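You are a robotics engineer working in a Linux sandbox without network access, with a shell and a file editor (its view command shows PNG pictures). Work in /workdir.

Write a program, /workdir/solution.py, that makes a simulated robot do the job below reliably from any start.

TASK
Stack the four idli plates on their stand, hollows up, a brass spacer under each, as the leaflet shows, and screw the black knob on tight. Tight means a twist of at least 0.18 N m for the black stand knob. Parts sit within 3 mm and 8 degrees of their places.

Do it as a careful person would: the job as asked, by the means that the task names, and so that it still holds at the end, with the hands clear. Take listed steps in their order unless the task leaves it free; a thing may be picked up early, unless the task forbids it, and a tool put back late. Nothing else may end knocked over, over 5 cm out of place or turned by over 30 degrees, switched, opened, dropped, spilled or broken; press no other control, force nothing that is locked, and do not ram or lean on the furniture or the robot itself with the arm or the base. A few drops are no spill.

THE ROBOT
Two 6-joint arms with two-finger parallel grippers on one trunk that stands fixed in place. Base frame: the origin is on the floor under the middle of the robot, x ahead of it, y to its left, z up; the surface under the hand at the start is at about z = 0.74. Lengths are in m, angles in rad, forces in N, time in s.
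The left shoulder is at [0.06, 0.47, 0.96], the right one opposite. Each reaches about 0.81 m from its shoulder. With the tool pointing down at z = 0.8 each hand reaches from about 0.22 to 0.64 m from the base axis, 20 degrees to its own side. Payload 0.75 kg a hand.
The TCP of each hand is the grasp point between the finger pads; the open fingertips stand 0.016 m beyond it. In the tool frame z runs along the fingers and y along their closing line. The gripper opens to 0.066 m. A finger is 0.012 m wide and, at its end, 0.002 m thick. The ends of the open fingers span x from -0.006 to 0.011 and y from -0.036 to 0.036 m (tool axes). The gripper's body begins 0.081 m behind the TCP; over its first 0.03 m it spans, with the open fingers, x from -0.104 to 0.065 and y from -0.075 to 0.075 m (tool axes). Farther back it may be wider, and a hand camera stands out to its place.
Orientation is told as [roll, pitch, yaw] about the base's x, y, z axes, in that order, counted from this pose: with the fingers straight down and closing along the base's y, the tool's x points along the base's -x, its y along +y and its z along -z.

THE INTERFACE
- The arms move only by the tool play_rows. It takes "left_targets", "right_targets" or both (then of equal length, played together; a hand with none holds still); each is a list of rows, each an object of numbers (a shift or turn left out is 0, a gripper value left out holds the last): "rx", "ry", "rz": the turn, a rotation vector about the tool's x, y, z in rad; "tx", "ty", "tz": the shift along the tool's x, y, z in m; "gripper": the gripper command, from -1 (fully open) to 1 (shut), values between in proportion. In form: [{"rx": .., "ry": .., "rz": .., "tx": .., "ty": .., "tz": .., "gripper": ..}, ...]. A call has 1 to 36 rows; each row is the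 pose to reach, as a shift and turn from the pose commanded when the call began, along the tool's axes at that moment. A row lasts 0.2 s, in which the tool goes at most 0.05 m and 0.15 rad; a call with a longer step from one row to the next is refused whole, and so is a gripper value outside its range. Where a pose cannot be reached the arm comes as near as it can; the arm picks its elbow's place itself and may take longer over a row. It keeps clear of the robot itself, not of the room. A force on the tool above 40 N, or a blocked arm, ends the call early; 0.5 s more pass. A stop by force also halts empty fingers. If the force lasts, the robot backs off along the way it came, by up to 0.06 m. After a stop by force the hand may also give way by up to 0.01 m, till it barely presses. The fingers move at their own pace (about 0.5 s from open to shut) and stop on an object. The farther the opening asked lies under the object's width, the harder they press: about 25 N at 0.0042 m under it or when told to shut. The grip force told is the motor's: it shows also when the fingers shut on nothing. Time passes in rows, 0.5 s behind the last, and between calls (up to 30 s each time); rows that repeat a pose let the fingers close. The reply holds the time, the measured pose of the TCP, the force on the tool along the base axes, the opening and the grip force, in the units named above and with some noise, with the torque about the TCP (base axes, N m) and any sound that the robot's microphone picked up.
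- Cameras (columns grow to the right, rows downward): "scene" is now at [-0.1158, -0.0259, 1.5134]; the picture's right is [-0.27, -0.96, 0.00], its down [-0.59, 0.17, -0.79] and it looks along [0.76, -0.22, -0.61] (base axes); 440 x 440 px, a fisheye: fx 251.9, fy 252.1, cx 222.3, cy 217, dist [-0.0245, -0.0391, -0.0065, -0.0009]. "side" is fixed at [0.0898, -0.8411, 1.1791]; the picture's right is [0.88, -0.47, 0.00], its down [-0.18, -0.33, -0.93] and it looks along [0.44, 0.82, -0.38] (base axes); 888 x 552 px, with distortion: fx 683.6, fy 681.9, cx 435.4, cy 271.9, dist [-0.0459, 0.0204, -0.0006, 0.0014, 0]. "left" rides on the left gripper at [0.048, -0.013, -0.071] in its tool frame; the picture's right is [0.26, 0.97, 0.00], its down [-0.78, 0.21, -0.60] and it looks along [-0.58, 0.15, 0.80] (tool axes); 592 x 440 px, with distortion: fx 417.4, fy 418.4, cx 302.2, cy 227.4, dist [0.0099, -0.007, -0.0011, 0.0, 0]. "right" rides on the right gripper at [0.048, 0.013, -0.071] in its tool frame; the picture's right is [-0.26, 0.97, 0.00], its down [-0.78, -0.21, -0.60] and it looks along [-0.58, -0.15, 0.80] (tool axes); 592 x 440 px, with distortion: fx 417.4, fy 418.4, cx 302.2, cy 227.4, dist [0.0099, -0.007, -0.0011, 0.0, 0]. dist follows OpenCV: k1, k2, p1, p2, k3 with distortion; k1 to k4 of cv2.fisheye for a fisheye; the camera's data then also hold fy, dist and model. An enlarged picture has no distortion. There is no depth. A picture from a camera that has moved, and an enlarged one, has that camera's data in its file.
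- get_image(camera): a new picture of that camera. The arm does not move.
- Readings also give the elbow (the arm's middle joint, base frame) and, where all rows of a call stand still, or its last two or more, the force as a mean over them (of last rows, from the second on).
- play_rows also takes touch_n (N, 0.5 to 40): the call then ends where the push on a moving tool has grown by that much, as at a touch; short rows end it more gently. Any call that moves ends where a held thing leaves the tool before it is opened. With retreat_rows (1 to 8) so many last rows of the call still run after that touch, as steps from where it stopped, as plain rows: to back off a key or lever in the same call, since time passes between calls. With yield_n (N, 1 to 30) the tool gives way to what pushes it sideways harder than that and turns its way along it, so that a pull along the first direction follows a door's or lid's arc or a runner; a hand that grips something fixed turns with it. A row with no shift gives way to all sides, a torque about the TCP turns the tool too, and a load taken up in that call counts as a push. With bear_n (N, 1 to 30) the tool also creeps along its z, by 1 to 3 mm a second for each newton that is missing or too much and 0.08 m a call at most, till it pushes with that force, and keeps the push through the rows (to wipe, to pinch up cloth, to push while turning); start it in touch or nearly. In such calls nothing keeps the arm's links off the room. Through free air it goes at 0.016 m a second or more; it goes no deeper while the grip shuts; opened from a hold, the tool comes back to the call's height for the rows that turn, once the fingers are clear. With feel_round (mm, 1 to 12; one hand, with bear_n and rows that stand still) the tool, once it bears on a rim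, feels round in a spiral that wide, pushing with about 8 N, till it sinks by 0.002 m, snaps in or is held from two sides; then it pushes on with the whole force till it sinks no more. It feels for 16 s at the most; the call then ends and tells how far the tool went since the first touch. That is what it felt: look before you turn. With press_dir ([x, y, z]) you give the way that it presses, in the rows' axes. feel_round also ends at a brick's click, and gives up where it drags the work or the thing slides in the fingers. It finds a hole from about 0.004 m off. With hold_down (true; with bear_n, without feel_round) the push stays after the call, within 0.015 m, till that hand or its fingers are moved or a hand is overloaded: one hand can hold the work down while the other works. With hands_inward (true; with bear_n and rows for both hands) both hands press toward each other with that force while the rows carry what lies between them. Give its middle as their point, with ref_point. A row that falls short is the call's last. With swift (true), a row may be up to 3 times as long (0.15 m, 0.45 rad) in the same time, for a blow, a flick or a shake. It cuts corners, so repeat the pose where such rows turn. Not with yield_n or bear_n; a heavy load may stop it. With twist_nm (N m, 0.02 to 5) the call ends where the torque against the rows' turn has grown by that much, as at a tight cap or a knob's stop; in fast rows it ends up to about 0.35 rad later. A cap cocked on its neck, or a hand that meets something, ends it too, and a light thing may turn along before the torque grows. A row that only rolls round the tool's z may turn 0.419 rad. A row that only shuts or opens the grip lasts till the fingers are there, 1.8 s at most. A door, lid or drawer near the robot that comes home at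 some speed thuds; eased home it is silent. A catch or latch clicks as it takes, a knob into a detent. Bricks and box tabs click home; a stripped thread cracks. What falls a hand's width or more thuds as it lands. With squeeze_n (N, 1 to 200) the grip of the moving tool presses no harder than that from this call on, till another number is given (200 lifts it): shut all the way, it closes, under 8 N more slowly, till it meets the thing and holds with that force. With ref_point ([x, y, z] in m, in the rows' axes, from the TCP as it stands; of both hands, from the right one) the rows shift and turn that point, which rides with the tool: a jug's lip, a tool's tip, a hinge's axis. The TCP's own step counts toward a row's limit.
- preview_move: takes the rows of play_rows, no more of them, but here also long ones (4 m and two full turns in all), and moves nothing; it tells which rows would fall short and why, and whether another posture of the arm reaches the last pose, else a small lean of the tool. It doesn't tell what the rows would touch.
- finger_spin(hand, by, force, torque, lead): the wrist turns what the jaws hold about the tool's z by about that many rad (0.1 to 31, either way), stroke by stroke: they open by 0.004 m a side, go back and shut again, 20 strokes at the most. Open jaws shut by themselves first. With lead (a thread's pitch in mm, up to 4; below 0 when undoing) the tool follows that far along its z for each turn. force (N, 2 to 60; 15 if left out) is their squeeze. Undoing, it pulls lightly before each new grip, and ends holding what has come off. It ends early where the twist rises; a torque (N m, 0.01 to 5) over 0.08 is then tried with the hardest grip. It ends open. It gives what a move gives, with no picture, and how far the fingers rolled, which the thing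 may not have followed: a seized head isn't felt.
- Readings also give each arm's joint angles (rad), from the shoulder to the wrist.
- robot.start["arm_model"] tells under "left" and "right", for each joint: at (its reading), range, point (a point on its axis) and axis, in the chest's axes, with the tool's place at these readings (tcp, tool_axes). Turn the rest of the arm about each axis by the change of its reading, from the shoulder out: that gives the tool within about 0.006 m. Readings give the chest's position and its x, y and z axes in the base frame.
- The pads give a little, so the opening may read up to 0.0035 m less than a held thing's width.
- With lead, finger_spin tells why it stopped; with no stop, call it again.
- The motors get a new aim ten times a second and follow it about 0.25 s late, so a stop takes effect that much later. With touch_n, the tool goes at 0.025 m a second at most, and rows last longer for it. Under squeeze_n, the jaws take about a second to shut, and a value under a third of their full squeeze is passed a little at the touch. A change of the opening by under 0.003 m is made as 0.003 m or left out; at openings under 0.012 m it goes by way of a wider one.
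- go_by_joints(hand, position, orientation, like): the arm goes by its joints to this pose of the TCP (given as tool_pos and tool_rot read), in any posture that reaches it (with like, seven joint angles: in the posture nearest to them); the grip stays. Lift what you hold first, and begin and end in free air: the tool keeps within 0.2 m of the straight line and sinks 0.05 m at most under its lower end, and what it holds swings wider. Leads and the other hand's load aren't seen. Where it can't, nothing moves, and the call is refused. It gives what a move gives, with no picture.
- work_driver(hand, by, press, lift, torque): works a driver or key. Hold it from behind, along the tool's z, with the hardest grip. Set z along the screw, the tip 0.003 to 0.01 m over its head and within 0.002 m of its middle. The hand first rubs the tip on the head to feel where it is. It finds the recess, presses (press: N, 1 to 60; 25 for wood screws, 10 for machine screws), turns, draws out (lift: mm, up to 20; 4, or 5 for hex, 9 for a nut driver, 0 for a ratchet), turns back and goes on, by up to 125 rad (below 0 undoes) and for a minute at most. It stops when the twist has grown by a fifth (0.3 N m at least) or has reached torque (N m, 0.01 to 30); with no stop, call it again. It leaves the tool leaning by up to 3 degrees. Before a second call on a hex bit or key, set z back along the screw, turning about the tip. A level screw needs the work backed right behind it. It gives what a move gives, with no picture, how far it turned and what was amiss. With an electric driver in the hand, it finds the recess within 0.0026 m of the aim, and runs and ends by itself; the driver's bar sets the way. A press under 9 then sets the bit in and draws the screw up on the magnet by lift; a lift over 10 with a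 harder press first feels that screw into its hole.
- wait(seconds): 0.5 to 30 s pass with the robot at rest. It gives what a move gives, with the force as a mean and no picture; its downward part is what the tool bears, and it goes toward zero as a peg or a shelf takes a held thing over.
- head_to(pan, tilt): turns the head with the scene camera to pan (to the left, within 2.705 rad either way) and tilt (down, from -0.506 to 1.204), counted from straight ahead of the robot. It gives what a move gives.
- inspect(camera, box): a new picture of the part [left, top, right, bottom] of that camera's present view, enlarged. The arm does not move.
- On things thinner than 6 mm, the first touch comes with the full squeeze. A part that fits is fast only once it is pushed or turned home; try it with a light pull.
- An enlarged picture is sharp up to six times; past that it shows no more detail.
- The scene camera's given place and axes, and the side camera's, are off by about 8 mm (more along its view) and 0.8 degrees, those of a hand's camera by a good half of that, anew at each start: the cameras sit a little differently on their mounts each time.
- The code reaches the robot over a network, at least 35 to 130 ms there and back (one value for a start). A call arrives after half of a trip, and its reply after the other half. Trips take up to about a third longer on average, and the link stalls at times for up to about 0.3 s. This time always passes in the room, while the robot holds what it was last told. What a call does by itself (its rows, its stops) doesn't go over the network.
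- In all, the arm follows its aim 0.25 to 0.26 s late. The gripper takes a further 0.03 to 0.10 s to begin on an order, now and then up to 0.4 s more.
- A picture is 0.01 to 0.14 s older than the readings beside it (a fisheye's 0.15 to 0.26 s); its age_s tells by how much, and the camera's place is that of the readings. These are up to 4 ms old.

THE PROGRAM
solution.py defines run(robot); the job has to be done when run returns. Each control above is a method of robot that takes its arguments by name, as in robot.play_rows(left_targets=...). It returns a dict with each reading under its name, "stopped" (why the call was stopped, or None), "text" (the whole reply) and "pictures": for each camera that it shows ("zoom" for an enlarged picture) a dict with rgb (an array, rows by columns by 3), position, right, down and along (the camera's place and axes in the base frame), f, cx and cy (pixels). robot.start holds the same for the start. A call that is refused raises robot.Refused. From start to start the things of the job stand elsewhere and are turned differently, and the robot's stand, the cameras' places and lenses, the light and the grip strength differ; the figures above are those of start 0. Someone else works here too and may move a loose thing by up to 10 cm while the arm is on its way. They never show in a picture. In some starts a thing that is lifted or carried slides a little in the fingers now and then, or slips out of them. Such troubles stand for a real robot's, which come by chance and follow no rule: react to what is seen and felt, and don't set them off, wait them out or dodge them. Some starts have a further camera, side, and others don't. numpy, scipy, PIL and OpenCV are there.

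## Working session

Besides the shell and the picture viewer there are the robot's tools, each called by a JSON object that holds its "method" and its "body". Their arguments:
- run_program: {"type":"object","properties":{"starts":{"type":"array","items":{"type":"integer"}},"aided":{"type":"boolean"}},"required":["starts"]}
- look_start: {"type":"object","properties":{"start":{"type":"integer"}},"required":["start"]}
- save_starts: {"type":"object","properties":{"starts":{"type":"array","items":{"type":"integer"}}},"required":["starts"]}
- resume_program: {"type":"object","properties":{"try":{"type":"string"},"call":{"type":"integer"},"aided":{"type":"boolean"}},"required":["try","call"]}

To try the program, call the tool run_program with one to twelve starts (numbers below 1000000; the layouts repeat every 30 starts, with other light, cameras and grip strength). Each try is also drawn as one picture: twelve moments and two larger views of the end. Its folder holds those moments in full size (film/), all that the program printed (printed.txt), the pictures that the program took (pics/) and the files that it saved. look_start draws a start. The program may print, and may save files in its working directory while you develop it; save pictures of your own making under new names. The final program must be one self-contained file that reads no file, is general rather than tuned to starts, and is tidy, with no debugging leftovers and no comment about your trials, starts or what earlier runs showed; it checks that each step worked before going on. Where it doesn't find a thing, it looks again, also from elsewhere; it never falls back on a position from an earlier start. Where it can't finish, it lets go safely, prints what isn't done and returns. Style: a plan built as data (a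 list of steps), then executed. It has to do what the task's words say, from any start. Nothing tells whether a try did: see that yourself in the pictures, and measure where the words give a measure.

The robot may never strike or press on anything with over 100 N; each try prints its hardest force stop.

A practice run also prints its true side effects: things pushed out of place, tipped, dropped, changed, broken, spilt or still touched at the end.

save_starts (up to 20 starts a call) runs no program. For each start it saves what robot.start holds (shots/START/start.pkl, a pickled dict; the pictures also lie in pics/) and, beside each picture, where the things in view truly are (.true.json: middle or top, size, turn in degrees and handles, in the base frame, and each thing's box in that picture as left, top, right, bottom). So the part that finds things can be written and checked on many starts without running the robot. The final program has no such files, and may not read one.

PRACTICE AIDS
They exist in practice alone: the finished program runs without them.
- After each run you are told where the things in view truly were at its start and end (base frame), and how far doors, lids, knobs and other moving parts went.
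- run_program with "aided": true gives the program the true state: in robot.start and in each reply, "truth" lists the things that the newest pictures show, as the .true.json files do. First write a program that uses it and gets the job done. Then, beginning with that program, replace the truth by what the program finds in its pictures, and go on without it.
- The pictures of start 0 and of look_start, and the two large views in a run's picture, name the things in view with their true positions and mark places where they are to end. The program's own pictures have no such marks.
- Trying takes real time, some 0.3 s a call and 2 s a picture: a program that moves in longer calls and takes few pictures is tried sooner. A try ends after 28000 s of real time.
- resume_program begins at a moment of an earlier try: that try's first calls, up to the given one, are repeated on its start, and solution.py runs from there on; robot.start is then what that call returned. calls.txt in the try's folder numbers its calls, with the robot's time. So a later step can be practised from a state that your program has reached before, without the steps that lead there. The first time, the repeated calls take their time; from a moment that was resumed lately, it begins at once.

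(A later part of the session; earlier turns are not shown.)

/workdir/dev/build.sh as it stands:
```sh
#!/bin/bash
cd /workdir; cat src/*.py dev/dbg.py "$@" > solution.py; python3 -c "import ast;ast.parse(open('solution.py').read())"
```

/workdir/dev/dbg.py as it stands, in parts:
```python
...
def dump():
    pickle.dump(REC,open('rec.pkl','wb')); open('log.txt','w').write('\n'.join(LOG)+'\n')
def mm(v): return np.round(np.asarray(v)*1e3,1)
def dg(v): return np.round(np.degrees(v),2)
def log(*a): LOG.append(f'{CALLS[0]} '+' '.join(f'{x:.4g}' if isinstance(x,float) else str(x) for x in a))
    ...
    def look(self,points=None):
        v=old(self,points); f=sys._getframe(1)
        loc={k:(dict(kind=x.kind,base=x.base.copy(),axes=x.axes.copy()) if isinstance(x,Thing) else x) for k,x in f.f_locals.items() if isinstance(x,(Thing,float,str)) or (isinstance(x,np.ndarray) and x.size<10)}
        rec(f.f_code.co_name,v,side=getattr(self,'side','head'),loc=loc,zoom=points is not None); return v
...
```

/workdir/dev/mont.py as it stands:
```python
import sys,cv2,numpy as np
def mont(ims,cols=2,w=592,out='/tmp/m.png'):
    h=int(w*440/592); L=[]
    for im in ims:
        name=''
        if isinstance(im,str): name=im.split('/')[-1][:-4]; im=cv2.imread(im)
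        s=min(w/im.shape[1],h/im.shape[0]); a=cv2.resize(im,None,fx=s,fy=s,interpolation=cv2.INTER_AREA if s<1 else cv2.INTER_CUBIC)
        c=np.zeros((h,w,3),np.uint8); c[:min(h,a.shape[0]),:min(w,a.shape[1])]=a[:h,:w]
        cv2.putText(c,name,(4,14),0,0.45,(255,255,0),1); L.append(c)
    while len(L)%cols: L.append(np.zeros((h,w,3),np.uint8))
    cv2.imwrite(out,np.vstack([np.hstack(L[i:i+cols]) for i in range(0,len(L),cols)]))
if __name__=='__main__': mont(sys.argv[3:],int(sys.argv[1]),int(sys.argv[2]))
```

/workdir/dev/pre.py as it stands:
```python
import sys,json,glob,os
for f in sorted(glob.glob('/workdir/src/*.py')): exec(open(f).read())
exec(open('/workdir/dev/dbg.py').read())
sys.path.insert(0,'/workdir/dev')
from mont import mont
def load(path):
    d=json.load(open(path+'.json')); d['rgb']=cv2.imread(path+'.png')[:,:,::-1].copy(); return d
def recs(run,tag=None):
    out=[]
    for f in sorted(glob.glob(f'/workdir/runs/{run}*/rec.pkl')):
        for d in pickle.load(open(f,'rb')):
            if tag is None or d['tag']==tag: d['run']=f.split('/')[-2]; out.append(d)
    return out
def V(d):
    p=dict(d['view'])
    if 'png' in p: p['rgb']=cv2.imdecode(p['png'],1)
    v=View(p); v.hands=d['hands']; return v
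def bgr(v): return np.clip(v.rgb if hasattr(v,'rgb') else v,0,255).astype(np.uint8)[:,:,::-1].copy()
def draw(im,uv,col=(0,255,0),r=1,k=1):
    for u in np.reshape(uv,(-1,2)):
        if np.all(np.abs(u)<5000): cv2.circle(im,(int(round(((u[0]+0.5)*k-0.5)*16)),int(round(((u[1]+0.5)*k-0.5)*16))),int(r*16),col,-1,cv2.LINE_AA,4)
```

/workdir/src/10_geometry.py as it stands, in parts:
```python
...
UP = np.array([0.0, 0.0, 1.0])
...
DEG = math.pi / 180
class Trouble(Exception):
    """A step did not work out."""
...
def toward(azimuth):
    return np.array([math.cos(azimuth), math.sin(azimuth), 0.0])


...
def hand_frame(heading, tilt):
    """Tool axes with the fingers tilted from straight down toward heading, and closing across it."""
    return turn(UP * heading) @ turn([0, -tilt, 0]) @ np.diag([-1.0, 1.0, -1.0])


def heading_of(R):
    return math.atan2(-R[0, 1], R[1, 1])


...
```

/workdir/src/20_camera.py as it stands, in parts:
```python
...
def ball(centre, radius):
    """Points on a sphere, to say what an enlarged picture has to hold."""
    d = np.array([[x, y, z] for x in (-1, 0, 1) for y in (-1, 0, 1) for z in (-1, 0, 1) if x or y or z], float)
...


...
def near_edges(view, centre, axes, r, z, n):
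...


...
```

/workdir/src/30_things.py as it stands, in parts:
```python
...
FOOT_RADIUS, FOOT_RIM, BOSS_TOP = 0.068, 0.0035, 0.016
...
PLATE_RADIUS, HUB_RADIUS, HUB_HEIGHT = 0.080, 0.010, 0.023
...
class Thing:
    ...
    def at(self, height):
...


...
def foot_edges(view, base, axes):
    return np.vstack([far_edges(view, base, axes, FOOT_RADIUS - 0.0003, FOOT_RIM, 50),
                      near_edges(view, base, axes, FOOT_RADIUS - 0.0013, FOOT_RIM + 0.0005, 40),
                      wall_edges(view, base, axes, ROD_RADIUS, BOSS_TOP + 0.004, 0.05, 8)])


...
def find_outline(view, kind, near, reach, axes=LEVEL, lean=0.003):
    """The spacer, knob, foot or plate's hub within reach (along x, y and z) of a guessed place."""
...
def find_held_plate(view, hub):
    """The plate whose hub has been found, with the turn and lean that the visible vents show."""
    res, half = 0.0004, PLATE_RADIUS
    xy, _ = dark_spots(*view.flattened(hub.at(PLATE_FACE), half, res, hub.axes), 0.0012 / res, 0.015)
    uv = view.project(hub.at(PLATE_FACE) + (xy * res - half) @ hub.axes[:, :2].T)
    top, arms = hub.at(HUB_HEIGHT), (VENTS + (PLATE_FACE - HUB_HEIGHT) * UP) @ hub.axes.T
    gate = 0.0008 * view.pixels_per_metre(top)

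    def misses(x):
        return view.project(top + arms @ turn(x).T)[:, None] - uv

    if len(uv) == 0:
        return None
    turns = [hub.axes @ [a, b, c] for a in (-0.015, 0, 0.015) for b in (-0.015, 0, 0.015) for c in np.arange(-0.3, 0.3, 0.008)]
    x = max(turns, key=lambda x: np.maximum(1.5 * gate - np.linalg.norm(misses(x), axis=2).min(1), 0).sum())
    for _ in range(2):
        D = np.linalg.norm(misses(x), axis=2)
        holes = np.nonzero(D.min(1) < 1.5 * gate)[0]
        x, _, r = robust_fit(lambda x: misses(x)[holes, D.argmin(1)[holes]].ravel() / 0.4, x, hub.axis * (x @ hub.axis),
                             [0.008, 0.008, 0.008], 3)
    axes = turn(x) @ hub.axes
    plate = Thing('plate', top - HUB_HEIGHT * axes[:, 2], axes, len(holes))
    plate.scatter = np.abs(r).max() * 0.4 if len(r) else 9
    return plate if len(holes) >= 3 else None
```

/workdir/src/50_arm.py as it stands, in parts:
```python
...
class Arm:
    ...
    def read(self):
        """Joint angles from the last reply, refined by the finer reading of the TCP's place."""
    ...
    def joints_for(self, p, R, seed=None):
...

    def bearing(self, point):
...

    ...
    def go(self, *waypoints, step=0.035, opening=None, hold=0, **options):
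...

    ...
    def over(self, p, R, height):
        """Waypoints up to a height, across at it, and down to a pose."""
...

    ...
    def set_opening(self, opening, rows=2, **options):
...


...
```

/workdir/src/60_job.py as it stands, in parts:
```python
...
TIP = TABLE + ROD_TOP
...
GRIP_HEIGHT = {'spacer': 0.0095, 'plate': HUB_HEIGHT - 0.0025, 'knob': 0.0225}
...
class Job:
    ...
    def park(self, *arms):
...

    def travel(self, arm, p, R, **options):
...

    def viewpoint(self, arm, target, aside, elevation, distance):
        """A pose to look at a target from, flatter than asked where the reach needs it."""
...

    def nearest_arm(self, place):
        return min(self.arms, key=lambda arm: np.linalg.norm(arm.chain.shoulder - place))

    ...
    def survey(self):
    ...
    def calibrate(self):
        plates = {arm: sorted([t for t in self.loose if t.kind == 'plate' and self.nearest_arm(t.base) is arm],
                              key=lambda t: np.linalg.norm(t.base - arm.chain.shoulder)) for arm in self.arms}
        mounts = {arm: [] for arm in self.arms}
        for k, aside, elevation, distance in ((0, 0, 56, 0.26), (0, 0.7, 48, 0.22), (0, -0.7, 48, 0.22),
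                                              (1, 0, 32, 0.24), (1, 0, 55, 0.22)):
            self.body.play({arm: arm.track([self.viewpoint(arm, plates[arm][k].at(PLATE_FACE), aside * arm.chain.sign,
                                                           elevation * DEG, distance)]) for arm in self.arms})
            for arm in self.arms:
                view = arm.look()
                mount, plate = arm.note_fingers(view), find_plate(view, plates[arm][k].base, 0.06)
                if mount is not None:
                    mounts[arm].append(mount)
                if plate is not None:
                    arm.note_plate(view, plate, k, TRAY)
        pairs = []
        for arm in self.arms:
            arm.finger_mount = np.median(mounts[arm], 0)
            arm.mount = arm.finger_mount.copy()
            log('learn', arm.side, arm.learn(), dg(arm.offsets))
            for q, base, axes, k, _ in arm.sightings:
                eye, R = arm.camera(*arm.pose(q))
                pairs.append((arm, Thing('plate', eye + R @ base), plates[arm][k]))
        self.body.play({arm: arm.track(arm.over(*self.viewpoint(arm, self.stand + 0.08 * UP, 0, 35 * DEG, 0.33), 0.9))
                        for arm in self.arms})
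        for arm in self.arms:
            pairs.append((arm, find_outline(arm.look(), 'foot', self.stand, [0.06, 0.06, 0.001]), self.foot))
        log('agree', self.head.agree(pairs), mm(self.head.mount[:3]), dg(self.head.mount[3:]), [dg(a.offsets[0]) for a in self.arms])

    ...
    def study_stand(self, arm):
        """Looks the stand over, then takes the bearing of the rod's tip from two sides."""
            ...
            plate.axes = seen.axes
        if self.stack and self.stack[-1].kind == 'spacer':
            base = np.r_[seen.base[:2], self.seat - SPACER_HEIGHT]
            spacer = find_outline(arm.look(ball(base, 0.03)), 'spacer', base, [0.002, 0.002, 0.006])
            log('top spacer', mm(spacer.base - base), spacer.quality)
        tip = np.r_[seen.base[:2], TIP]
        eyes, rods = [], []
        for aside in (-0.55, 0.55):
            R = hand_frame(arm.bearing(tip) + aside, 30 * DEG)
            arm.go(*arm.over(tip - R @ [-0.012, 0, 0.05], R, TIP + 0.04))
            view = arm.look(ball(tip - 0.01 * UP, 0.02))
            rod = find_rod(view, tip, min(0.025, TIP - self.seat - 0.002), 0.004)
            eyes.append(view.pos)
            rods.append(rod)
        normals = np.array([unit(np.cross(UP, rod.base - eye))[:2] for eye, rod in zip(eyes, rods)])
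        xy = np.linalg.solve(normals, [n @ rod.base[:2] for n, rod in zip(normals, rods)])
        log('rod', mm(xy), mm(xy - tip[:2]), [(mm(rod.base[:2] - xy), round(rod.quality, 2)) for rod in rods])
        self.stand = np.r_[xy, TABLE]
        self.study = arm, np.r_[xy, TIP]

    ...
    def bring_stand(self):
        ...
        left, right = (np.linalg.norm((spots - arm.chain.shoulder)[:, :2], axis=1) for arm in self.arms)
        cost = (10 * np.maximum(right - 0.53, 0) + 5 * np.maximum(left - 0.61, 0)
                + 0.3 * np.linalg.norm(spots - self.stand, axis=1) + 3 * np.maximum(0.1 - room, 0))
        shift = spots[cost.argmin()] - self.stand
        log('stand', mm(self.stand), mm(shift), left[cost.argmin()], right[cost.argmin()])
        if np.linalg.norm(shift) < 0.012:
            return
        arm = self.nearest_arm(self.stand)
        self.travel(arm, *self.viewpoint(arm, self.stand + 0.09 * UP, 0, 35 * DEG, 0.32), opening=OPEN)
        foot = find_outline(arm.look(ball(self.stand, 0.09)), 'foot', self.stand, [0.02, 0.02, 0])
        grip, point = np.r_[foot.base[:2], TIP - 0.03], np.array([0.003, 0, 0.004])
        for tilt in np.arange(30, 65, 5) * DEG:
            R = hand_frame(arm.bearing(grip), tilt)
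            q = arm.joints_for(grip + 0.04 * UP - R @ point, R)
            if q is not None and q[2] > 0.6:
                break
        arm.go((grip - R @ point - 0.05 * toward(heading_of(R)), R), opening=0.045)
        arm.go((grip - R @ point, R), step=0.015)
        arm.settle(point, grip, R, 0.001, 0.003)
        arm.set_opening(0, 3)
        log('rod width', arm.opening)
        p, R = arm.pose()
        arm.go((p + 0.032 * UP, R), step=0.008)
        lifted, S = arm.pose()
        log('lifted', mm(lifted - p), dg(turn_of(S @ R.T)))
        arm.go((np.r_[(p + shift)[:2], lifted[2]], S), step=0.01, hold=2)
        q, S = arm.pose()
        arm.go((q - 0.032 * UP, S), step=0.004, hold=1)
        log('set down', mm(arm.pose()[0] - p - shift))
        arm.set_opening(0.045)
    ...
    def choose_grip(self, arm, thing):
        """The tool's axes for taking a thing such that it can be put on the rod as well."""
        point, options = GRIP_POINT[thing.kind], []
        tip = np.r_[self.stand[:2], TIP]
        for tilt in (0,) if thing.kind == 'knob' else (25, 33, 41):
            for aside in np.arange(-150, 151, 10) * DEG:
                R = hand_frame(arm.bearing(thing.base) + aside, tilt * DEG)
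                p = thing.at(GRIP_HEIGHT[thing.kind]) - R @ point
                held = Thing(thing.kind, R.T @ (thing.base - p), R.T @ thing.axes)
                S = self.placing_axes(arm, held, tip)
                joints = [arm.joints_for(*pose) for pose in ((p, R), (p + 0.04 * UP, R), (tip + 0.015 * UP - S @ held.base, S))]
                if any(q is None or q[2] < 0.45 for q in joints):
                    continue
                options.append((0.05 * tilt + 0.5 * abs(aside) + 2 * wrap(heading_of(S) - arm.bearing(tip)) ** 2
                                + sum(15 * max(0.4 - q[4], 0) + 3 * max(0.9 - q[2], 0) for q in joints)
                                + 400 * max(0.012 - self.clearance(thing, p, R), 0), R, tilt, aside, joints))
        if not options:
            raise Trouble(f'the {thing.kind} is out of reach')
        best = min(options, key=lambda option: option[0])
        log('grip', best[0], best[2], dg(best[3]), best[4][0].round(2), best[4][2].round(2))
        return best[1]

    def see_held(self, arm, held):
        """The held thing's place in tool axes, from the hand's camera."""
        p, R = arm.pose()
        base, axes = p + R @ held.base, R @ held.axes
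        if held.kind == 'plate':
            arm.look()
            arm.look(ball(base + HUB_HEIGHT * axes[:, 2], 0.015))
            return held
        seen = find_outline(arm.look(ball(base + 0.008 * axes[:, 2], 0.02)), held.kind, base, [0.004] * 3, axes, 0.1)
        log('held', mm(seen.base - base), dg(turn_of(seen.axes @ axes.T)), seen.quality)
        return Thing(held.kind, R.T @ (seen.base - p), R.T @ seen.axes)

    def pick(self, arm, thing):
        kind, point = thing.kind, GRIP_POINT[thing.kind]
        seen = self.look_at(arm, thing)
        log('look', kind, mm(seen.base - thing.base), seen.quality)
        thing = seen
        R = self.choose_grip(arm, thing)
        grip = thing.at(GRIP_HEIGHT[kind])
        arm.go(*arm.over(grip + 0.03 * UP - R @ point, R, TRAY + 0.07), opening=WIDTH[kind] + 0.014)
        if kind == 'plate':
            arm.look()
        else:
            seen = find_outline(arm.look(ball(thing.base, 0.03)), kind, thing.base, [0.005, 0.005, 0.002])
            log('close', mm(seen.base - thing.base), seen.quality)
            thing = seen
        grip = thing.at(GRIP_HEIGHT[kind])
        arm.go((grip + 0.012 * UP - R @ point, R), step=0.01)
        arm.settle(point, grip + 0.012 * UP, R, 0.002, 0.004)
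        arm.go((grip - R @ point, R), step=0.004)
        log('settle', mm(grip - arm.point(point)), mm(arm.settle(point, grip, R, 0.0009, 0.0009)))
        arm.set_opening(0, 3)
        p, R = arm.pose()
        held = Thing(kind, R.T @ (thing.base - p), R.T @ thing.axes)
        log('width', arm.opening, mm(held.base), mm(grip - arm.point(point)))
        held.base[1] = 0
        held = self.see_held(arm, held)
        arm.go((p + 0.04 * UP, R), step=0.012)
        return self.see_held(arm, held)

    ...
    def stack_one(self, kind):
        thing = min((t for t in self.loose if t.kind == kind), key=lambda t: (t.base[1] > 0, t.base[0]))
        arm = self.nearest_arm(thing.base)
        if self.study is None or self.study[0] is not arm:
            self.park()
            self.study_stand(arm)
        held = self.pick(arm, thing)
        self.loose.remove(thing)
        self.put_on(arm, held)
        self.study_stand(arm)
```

```bash
cd /workdir; python3 - <<'E'
s=open('src/30_things.py').read()
s=s.replace('''near_edges(view, base, axes, FOOT_RADIUS - 0.0013, FOOT_RIM + 0.0005, 40),''','''near_edges(view, base, axes, FOOT_RADIUS - 0.0014, FOOT_RIM + 0.0005, 20),
                      near_edges(view, base, axes, FOOT_RADIUS, 0, 20),''')
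s=s.replace("    plate.scatter = np.abs(r).max() * 0.4 if len(r) else 9\n    return plate if len(holes) >= 3 else None","    return plate if len(holes) >= 3 and np.abs(r).max() < 4 else None")
open('src/30_things.py','w').write(s)
s=open('src/60_job.py').read()
s=s.replace('''            R = hand_frame(arm.bearing(tip) + aside, 30 * DEG)
            arm.go(*arm.over(tip - R @ [-0.012, 0, 0.05], R, TIP + 0.04))
''','''            R = self.least_tilt(arm, tip + 0.02 * UP, aside, [-0.012, 0, 0.05])
            arm.go(*arm.over(tip - R @ [-0.012, 0, 0.05], R, TIP + 0.03))
''')
s=s.replace('''    def nearest_arm(self''','''    def least_tilt(self, arm, target, aside, point):
        """Tool axes, tilted as little as the reach allows, with which a point of the tool gets to target."""
        for tilt in np.arange(30, 71, 5) * DEG:
            R = hand_frame(arm.bearing(target) + aside, tilt)
            q = arm.joints_for(target - R @ point, R)
            if q is not None and q[2] > 0.6:
                return R
        raise Trouble(f'the {arm.side} arm cannot reach the stand')

    def nearest_arm(self''')
a=s.index("        self.travel(arm, *self.viewpoint(arm, self.stand + 0.09"); b=s.index("        arm.go((grip - R @ point - 0.05")
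s=s[:a]+'''        self.study_stand(arm)
        grip, point = np.r_[self.stand[:2], TIP - 0.03], np.array([0.003, 0, 0.008])
        R = self.least_tilt(arm, grip + 0.04 * UP, 0, point)
        log('stand grip', dg(math.acos(-R[2, 2])))
'''+s[b:]
s=s.replace("arm.go((grip - R @ point - 0.05 * toward(heading_of(R)), R), opening=0.045)","arm.go(*arm.over(grip - R @ point - 0.045 * toward(heading_of(R)), R, TIP + 0.03), opening=0.045)\n        arm.look()")
s=s.replace('''        arm.set_opening(0, 3)
        log('rod width', arm.opening)
''','''        arm.look()
        arm.set_opening(0, 3)
        arm.look()
        log('rod width', arm.opening)
        if arm.opening < 0.002:
            raise Trouble('the fingers missed the rod')
''')
s=s.replace('''        if held.kind == 'plate':
            arm.look()
            arm.look(ball(base + HUB_HEIGHT * axes[:, 2], 0.015))
            return held
        seen = find_outline(arm.look(ball(base + 0.008 * axes[:, 2], 0.02)), held.kind, base, [0.004] * 3, axes, 0.1)
''','''        seen = find_outline(arm.look(ball(base + GRIP_HEIGHT[held.kind] * axes[:, 2], 0.02)), held.kind, base, [0.004] * 3, axes, 0.1)
        if held.kind == 'plate':
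            seen = find_held_plate(arm.look(), seen) or seen
''')
s=s.replace('''        if kind == 'plate':
            arm.look()
        else:
            seen = find_outline(arm.look(ball(thing.base, 0.03)), kind, thing.base, [0.005, 0.005, 0.002])
            log('close', mm(seen.base - thing.base), seen.quality)
            thing = seen
''','''        seen = find_outline(arm.look(ball(thing.at(GRIP_HEIGHT[kind]), 0.025)), kind, thing.base, [0.005, 0.005, 0.002], thing.axes)
        log('close', mm(seen.base - thing.base), seen.quality)
        thing = seen
''')
s=s.replace("        held = self.see_held(arm, held)\n        arm.go((p + 0.04 * UP, R), step=0.012)\n        return self.see_held(arm, held)","        arm.go((p + 0.04 * UP, R), step=0.012)\n        return held")
s=s.replace("0.05 * tilt","0.12 * tilt")
s=s.replace('''        log('rod', mm(xy)''','''        if min(rod.quality for rod in rods) < 0.3:
            raise Trouble('no rod')
        log('rod', mm(xy)''')
s=s.replace("find_outline(arm.look(), 'foot', self.stand, [0.06, 0.06, 0.001])","find_outline(arm.look(), 'foot', self.stand, [0.06, 0.06, 0])")
open('src/60_job.py','w').write(s)
E
cat >> dev/dbg.py <<'E'
def save(j,name):
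    r=j.body.robot; j.body.robot=None; top=getattr(j,'top',None); now=j.body.now; j.body.now={k:v for k,v in now.items() if k!='pictures'}
    def plain(o,seen):
        if id(o) in seen: return ('ref',id(o))
        if type(o).__name__ in ('Job','Body','Arm','Head','Chain','View','Thing'):
            seen.add(id(o)); return ('obj',id(o),type(o).__name__,{k:plain(v,seen) for k,v in o.__dict__.items() if k not in ('tones','grey')})
        if isinstance(o,list): return ('list',[plain(v,seen) for v in o])
        if isinstance(o,tuple): return ('tuple',[plain(v,seen) for v in o])
        if isinstance(o,dict): return ('dict',[(plain(k,seen),plain(v,seen)) for k,v in o.items()])
        return ('val',o)
    pickle.dump(plain(j,set()),open(f'state_{CALLS[0]:04d}_{name}.pkl','wb')); j.body.robot=r; j.body.now=now; log('SAVED',name)
def restore(path,robot):
    objs={}
    def back(t):
        if t[0]=='ref': return objs[t[1]]
        if t[0]=='obj':
            o=objs[t[1]]=object.__new__(globals()[t[2]]); o.__dict__.update({k:back(v) for k,v in t[3].items()})
            if t[2]=='View': o.tones=np.log(o.rgb+40); o.grey=np.log(o.rgb.mean(2)+40)
            return o
        if t[0]=='list': return [back(v) for v in t[1]]
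        if t[0]=='tuple': return tuple(back(v) for v in t[1])
        if t[0]=='dict': return {back(k):back(v) for k,v in t[1]}
        return t[1]
    j=back(pickle.load(open(path,'rb'))); j.body.robot=robot; CALLS[0]=int(path.split('state_')[1][:4]); return j
E
cat > dev/e6.py <<'E'
@guarded
def run(robot):
    j=Job(robot); j.survey(); j.calibrate(); j.survey(); save(j,'cal'); j.bring_stand(); j.study=None; save(j,'stand')
    for i,k in enumerate(('spacer','plate')*4): j.stack_one(k); save(j,f'p{i}')
    j.park()
E
dev/build.sh dev/e6.py
```

```text
(no output)
```

{"method": "run_program", "body": {"starts": [0], "aided": true}}

```text
start 0: the program ran to its end; ended at 445 s after 406 calls; force stops 0; side effects: none; picture: runs/011_start0/film.png
truly, at the start (base frame, m): idli stand foot middle [0.461, 0.003, 0.83], turned 43.0 degrees; brass spacer middle [0.402, 0.192, 0.751], turned -91.0 degrees; idli plate middle [0.443, 0.329, 0.755], turned -91.0 degrees; brass spacer middle [0.389, -0.234, 0.751], turned -92.0 degrees; idli plate middle [0.423, -0.373, 0.755], turned -67.0 degrees; brass spacer middle [0.462, 0.192, 0.751], turned -91.0 degrees; idli plate middle [0.636, 0.313, 0.755], turned -178.0 degrees; brass spacer middle [0.436, -0.224, 0.751], turned 87.0 degrees; idli plate middle [0.6, -0.308, 0.755], turned -17.0 degrees; black stand knob middle [0.575, -0.446, 0.758], turned 173.0 degrees; green drying tray middle [0.528, 0.285, 0.746], turned -91.0 degrees; orange drying tray middle [0.51, -0.334, 0.746], turned -92.0 degrees
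truly, at the end (base frame, m): idli stand foot middle [0.38, -0.054, 0.83], turned 42.0 degrees; brass spacer middle [0.381, -0.053, 0.839], turned -71.0 degrees; idli plate middle [0.381, -0.053, 0.858], turned -110.0 degrees; brass spacer middle [0.38, -0.054, 0.763], turned -35.0 degrees; idli plate middle [0.381, -0.053, 0.782], turned 10.0 degrees; brass spacer middle [0.38, -0.053, 0.877], turned -84.0 degrees; idli plate middle [0.38, -0.053, 0.896], turned -173.0 degrees; brass spacer middle [0.38, -0.054, 0.801], turned 136.0 degrees; idli plate middle [0.381, -0.054, 0.82], turned 70.0 degrees; black stand knob middle [0.575, -0.446, 0.758], turned 173.0 degrees; orange drying tray middle [0.511, -0.334, 0.746], turned -92.0 degrees; green drying tray middle [0.528, 0.285, 0.746], turned -91.0 degrees
```

```bash
cd /workdir; cat $(ls -d runs/* | tail -1)/log.txt | sed 's/array//g' | grep -v "lower\|SAVED" | head -100
```

```text
32 learn left 0.2053 [ 0.    0.05 -0.1   3.54 -0.3   1.85]
32 learn right 0.322 [ 0.    0.03 -0.15  1.03 -1.98 -2.76]
35 agree 0.6333 [-4.6 -5.5 -6.9] [-0.23 -1.2  -0.25] [-1.58, -0.07]
52 stand [466.8   5.6 740. ] [-85.6 -54.3   0. ] 0.6101 0.5298
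58 rod [466.5   3.6] [-1.  -0.5] [(([-0.3,  1.2]), 0.9), (([-1.1,  0.2]), 0.9)]
58 stand grip 30
65 rod width 0.0056
66 lifted [-1.9  2.2 10.5] [ 1.85  1.45 -0.1 ]
68 set down [ 3.5 -4.9  0.2]
78 rod [384.8 -51.8] [-0.6  0.2] [(([-1.8, -0.4]), 0.9), (([-0.2, -0.9]), 0.87)]
80 look spacer [1.3 1.1 0.1] 0.9891
80 grip 3.349 25 -40 [ 0.78  0.48  2.1  -0.92  0.45  1.71] [ 0.91  0.34  1.52 -0.02  0.88  0.05]
82 close [ 0.1 -0.6  0.2] 0.9674
86 settle [ 1.   1.8 -0.8] [ 0.6 -0.6  0.9]
87 width 0.017 [ 6.3 -1.7 19.1] [ 0.5 -1.7  0.9]
90 held [-0.1 -0.1 -0.2] [-0.34 -0.38 -0.  ] 1
97 hover [0.3 0.2 1. ]
97   press [ 0.3  0.2 -3. ] [-0.7, 0.7, -2.4]
98   press [-0.2 -0.7 -2.7] [2.0, 1.7, 0.3]
99   press [ 0.4 -0.7 -2.2] [-0.9, -0.4, 0.8]
100   press [ 0.4 -0.7 -1.3] [0.2, 1.2, 2.8]
101   press [-0.4  0.2  1.5] [-1.0, -0.2, 2.1]
102   press [-0.2  0.   5.2] [-1.6, -2.0, 1.3]
112 top spacer [-0.2  0.4 -0.7] 0.837
116 rod [385.6 -50.4] [-0.4  0.8] [(([-1.6, -0.4]), 0.91), (([-0.3, -1.2]), 0.9)]
118 look plate [0.2 0.1 1. ] 12
118 grip 3.349 25 -40 [ 0.44  0.39  2.22 -0.96  0.44  1.77] [ 0.91  0.33  1.49 -0.02  0.92  0.05]
120 close [ 0.2 -0.1 -0.8] 0.8611
126 settle [-2.8  0.2 -1.6] [ 0.1 -0.8 -0.1]
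127 width 0.0194 [11.5 -0.1 30.3] [ 0.6 -0.4 -0.5]
131 held [-0.4 -0.2  0.3] [ 0.25 -0.18  0.22] 5
134 hover [ 0.3 -0.2 -0.4]
134   press [ 0.3 -0.2 -4.4] [-3.3, -3.3, 0.0]
135   press [-0.3 -0.9 -3.4] [-0.8, -1.5, 0.7]
136   press [-0.  -0.5 -1.3] [0.6, 0.8, 1.6]
137   press [0.6 0.3 1.2] [0.0, 1.4, 2.7]
138   press [-0.7  0.4  2.3] [-1.4, -2.1, 3.7]
139   press [-0.5  0.5  7. ] [-1.7, -0.6, 0.3]
148 top plate [ 0.5  0.4 -0.4] [-0.06  0.18] 0.07 12
152 rod [386.2 -49.7] [0.1 0.3] [(([-1.2, -0.3]), 0.9), (([-0.2, -0.9]), 0.89)]
154 look spacer [1.9 1.  0.1] 0.9674
154 grip 3.262 25 -30 [ 0.69  0.54  1.96 -0.76  0.41  1.34] [ 0.91  0.35  1.51 -0.02  0.89  0.05]
156 close [-0.6 -0.1 -0.3] 1
163 settle [1.3 0.9 1.7] [0.9 0.2 0.6]
164 width 0.0168 [ 6.4  0.2 19.6] [0.8 0.2 0.4]
167 held [-0.1  0.1 -0. ] [ 0.14 -0.02  0.  ] 0.9859
170 hover [ 0.3 -0.3  0.4]
170   press [ 0.3 -0.3 -3.6] [0.3, 1.6, 1.7]
171   press [-0.8  0.3 -0.6] [-0.2, 1.0, 3.2]
172   press [-0.3  0.9  2.3] [1.0, 0.4, 3.0]
173   press [-0.2  0.9  5.4] [0.7, 0.2, 3.5]
182 top plate [ 0.1 -0.2 -0.6] [-0.06  0.2 ] -0.02 12
183 top spacer [ 0.3  0.  -1.3] 0.8261
187 rod [385.9 -50.1] [-0.4 -0.2] [(([-0.8, -0.2]), 0.91), (([-0.2, -1. ]), 0.89)]
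189 look plate [-0.3 -0.   0.7] 12
189 grip 3.439 25 -40 [ 0.4   0.81  1.35 -0.49  0.77  1.17] [ 0.87  0.34  1.48  0.12  0.94 -0.27]
191 close [ 0.   0.3 -0.6] 0.9722
202 settle [ 0.1 -1.9 -0.2] [ 0.3 -0.5 -0. ]
203 width 0.0192 [17.6  7.5 27. ] [-2.6  9.4 -0. ]
207 held [2.5 5.8 0.1] [ 0.52  0.31 -0.61] 4
216 hover [-0.1 -0.1  0.5]
216   press [-0.1 -0.1 -3.5] [0.0, 0.2, -3.9]
217   press [-1.1 -1.1 -4.2] [4.0, 4.7, -0.9]
218   press [-1.1 -0.1 -3.4] [3.9, 4.7, 1.5]
219   press [-0.5  1.  -0.3] [2.9, 3.9, -0.1]
220   press [0.1 1.  2.4] [-0.6, -2.2, 1.0]
221   press [-0.1  0.5  4.7] [1.1, 0.1, 1.8]
222   press [-0.4  0.1  6.9] [0.2, -0.3, 1.3]
231 top plate [ 0.6 -0.2 -0.4] [-0.04  0.16] -0.03 12
235 rod [385.9 -49.8] [-0.6  0.4] [(([-1.8, -0.4]), 0.9), (([-0.2, -1. ]), 0.91)]
238 top plate [ 0.4 -3.3 -0.6] [0.12 0.1 ] 0.67 12
242 rod [385.3 -53.2] [-1.1 -0.1] [(([-0.1,  1.7]), 0.87), (([-0.3,  0.1]), 0.87)]
244 look spacer [ 1.  -1.3 -0. ] 0.9891
244 grip 3.349 25 -40 [ 0.56  0.53  1.98  0.73  0.46 -1.57] [ 1.04  0.66  0.99 -0.06  1.06 -0.03]
246 close [-1.1  0.1 -0.3] 0.9457
254 settle [-3.7  0.6 -0. ] [-0.3 -0.3 -0.4]
255 width 0.0166 [ 7.2 -1.2 20.2] [-1.  -0.6 -0.5]
258 held [-0.2 -0.   0.1] [ 0.21 -0.29  0.  ] 0.9136
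267 hover [ 0.2  0.4 -0.5]
267   press [ 0.2  0.4 -4.5] [0.5, -2.1, -1.6]
268   press [-0.1  0.8 -4.7] [3.8, -5.0, 2.4]
269   press [-0.2  1.  -3.1] [1.3, -2.8, 1.2]
270   press [ 0.6  0.6 -2.2] [0.3, 0.7, 1.1]
271   press [ 0.3  0.2 -1.9] [-0.8, 2.2, 1.0]
272   press [0.3 0.1 0.6] [-2.0, 2.6, 1.3]
273   press [-0.2  0.3  3.9] [-0.3, -0.8, 2.6]
274   press [ 0.  -0.5  6.9] [2.1, -2.7, 2.8]
283 top plate [ 1.6  0.5 -0.4] [0.01 0.06] 0.07 12
284 top spacer [ 0.6 -0.2 -1. ] 0.8587
288 rod [385.8 -53.5] [-1.1 -0.8] [(([-0.1,  1.9]), 0.88), (([-1.5,  0.6]), 0.86)]
290 look plate [0.8 0.6 0.5] 10
290 grip 3.623 25 -40 [ 0.21  0.44  2.11  0.79  0.44 -1.65] [ 0.98  0.69  0.9   0.13  1.16 -0.5 ]
292 close [-0.6 -0.8 -0.4] 0.9722
298 settle [-1.7 -0.5 -2. ] [0.3 0.6 0.2]
299 width 0.0186 [12.   0.3 29.4] [0.2 0.2 0.2]
303 held [-0.4  0.2 -0.3] [-0.35  0.19  7.43] 5
309 hover [-0.   0.1 -0.2]
309   press [-0.   0.1 -4.2] [0.1, 1.3, 0.1]
310   press [-1.   1.3 -1.9] [2.3, -4.2, 2.2]
311   press [ 1.  -1.3  3.1] [-4.0, 5.7, -1.7]
```

```bash
cd /workdir; cat runs/011_start0/log.txt | sed 's/array//g' | awk '$1>=309' | grep -v press; grep lower runs/011_start0/log.txt | head -8; ls runs/011_start0; tail -3 runs/011_start0/calls.txt; cat > /tmp/a.py <<'E'
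exec(open('/workdir/dev/pre.py').read())
D=recs('011','study_stand'); P=recs('011','put_on')
mont([bgr(V(d)) for d in (D[0],D[1],D[2],D[-7],D[-6],D[-5],D[-3],D[-1],P[0],P[1],P[6],P[7])],4,400)
E
python3 /tmp/a.py
```

```text
309 hover [-0.   0.1 -0.2]
313   lower [ 0.   0.2 -0.2] [2.1, -3.2, 2.1]
314   lower [-0.   0.3  1. ] [0.8, -1.7, 2.1]
315   lower [0.1 0.3 2.1] [1.9, -1.9, 2.0]
316   lower [ 0.2 -0.7 -1.8] [1.5, -2.3, 2.0]
321 top plate [ 0.4  0.5 -0.2] [0.12 0.19] -0.01 12
325 rod [385.7 -53.5] [-0.6 -0.5] [(([-0.2,  2.9]), 0.84), (([-1.3,  0.5]), 0.85)]
325 SAVED p5
327 look spacer [ 0.8 -0.8 -0.5] 0.9891
327 grip 3.262 25 -30 [ 0.52  0.61  1.81  0.56  0.44 -1.19] [ 1.04  0.66  0.99 -0.06  1.07 -0.03]
329 close [-0.6  0.1  0.3] 0.9674
331 settle [ 0.   0.9 -0.4] [ 0.   0.9 -0.4]
332 width 0.016 [ 8.8 -1.  19.4] [-1.5  0.8 -0.5]
335 held [ 0.  -0.4  0.1] [ 0.07 -0.12  0.  ] 0.9583
344 hover [-0.2  0.2  1.2]
348   lower [-0.5  0.6 -5. ] [0.6, -1.7, 2.8]
349   lower [ 0.1 -0.4  0.2] [1.6, -2.1, 3.7]
350   lower [ 0.2 -0.   1.7] [1.6, -1.5, 2.7]
351   lower [ 0.3 -0.3  0.6] [-0.6, 0.9, 3.4]
356 top plate [ 1.  -0.  -0.4] [0.14 0.19] 0.12 12
357 top spacer [-0.  -1.  -0.8] 0.8478
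361 rod [385.9 -53.9] [-0.8 -0.3] [(([-0.1,  1.6]), 0.89), (([-1.3,  0.5]), 0.88)]
361 SAVED p6
363 look plate [ 0.2 -0.3  0. ] 9
363 grip 3.428 25 -40 [ 0.19  0.9   1.17  0.37  0.82 -1.09] [ 1.07  0.67  0.94 -0.17  1.12  0.22]
365 close [-0.4 -0.6  0.1] 0.9444
368 settle [-0.7 -0.1 -0.3] [-0.7 -0.1 -0.3]
369 width 0.0188 [13.1 -1.3 29.1] [-1.6  0.3 -0. ]
373 held [ 0.  -0.5 -0.2] [-0.32 -0.22  0.  ] 0.9851
385 hover [ 0.3 -0.1 -1.3]
393   lower [-0.6  0.2  0.4] [1.4, -2.3, 2.3]
394   lower [-0.1 -0.4  2.8] [1.3, -1.8, 1.8]
395   lower [ 0.7 -0.7  2.5] [0.5, -2.3, 2.5]
396   lower [0.5 0.1 0.6] [1.2, -1.6, 2.9]
401 top plate [ 0.5 -0.1 -0.2] [0.04 0.21] -3.26 12
405 rod [386. -54.] [-0.3 -0. ] [(([-0.1,  1.9]), 0.76), (([-1.5,  0.6]), 0.85)]
405 SAVED p7
103   lower [0.2 0.8 1.3] [1.3, 1.6, 3.1]
104   lower [ 0.7 -0.3  0.4] [1.2, 1.5, 2.4]
105   lower [-0.7  0.2 -0.1] [0.2, -0.2, 2.8]
106   lower [-0.1 -0.4  0.3] [0.6, 1.2, 3.4]
140   lower [ 0.3 -0.2  1.6] [0.3, 0.4, 3.0]
141   lower [ 0.  -0.2  1.4] [-0.2, -0.3, 2.6]
142   lower [-0.4  0.3 -0.2] [0.3, 0.0, 2.1]
143   lower [-0.7 -0.7 -0.4] [0.2, -0.8, 2.7]
calls.txt
film
film.png
log.txt
pics
printed.txt
rec.pkl
solution.py
state_0052_cal.pkl
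state_0071_stand.pkl
state_0116_p0.pkl
state_0152_p1.pkl
state_0187_p2.pkl
state_0235_p3.pkl
state_0288_p4.pkl
state_0325_p5.pkl
state_0361_p6.pkl
state_0405_p7.pkl
404 440.7 s play_rows
405 440.8 s inspect
406 444.7 s play_rows
```

View /tmp/m.png

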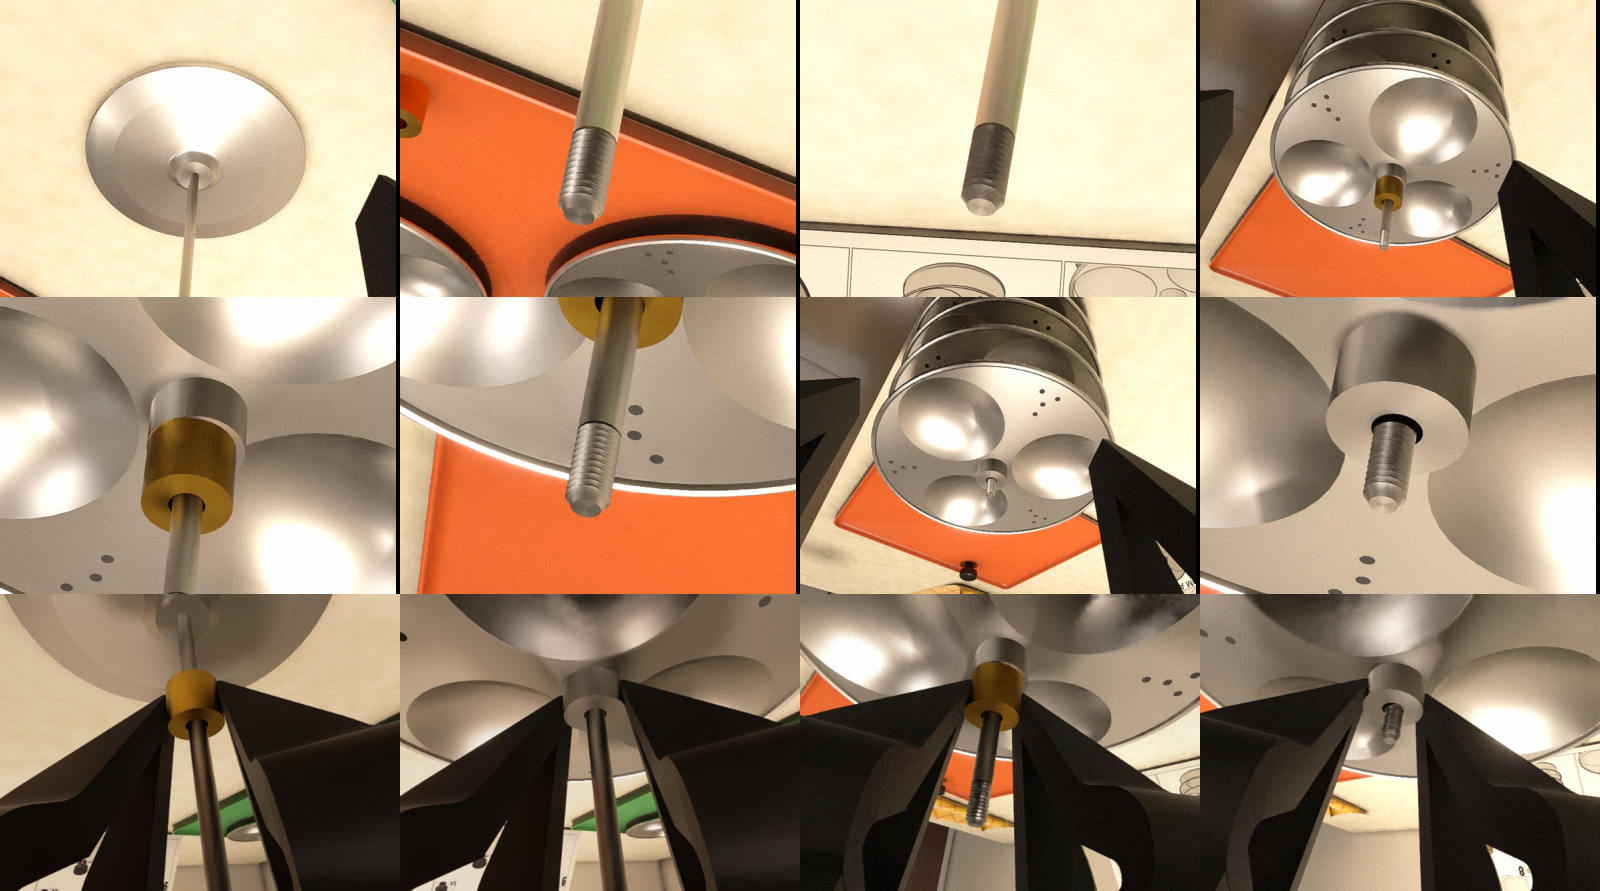

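```bash
cd /workdir && ls && ls src dev runs && wc -l src/*.py dev/*.py && cat dev/build.sh
```

```text
dev
pics
runs
shots
solution.py
src
start0
dev:
base.py
build.sh
cam.py
dbg.py
e1.py
e2.py
e3.py
e4.py
e5.py
e6.py
kin.py
mont.py
pre.py
vis1.py
vis2.py

runs:
002_start0
003_start0
004_start0
005_start0
006_start0
006_start2
006_start4
007_start0
008_start1
008_start3
008_start5
008_start6
008_start7
008_start8
009_start0
010_start0
011_start0

src:
10_geometry.py
20_camera.py
30_things.py
40_survey.py
50_arm.py
55_head.py
60_job.py
   82 src/10_geometry.py
  213 src/20_camera.py
  211 src/30_things.py
   76 src/40_survey.py
  274 src/50_arm.py
   75 src/55_head.py
  316 src/60_job.py
   41 dev/base.py
   38 dev/cam.py
   60 dev/dbg.py
   19 dev/e1.py
   28 dev/e2.py
   32 dev/e3.py
   42 dev/e4.py
   57 dev/e5.py
    5 dev/e6.py
   48 dev/kin.py
   12 dev/mont.py
   21 dev/pre.py
   88 dev/vis1.py
   65 dev/vis2.py
 1803 total
#!/bin/bash
cd /workdir; cat src/*.py dev/dbg.py "$@" > solution.py; python3 -c "import ast;ast.parse(open('solution.py').read())"
```

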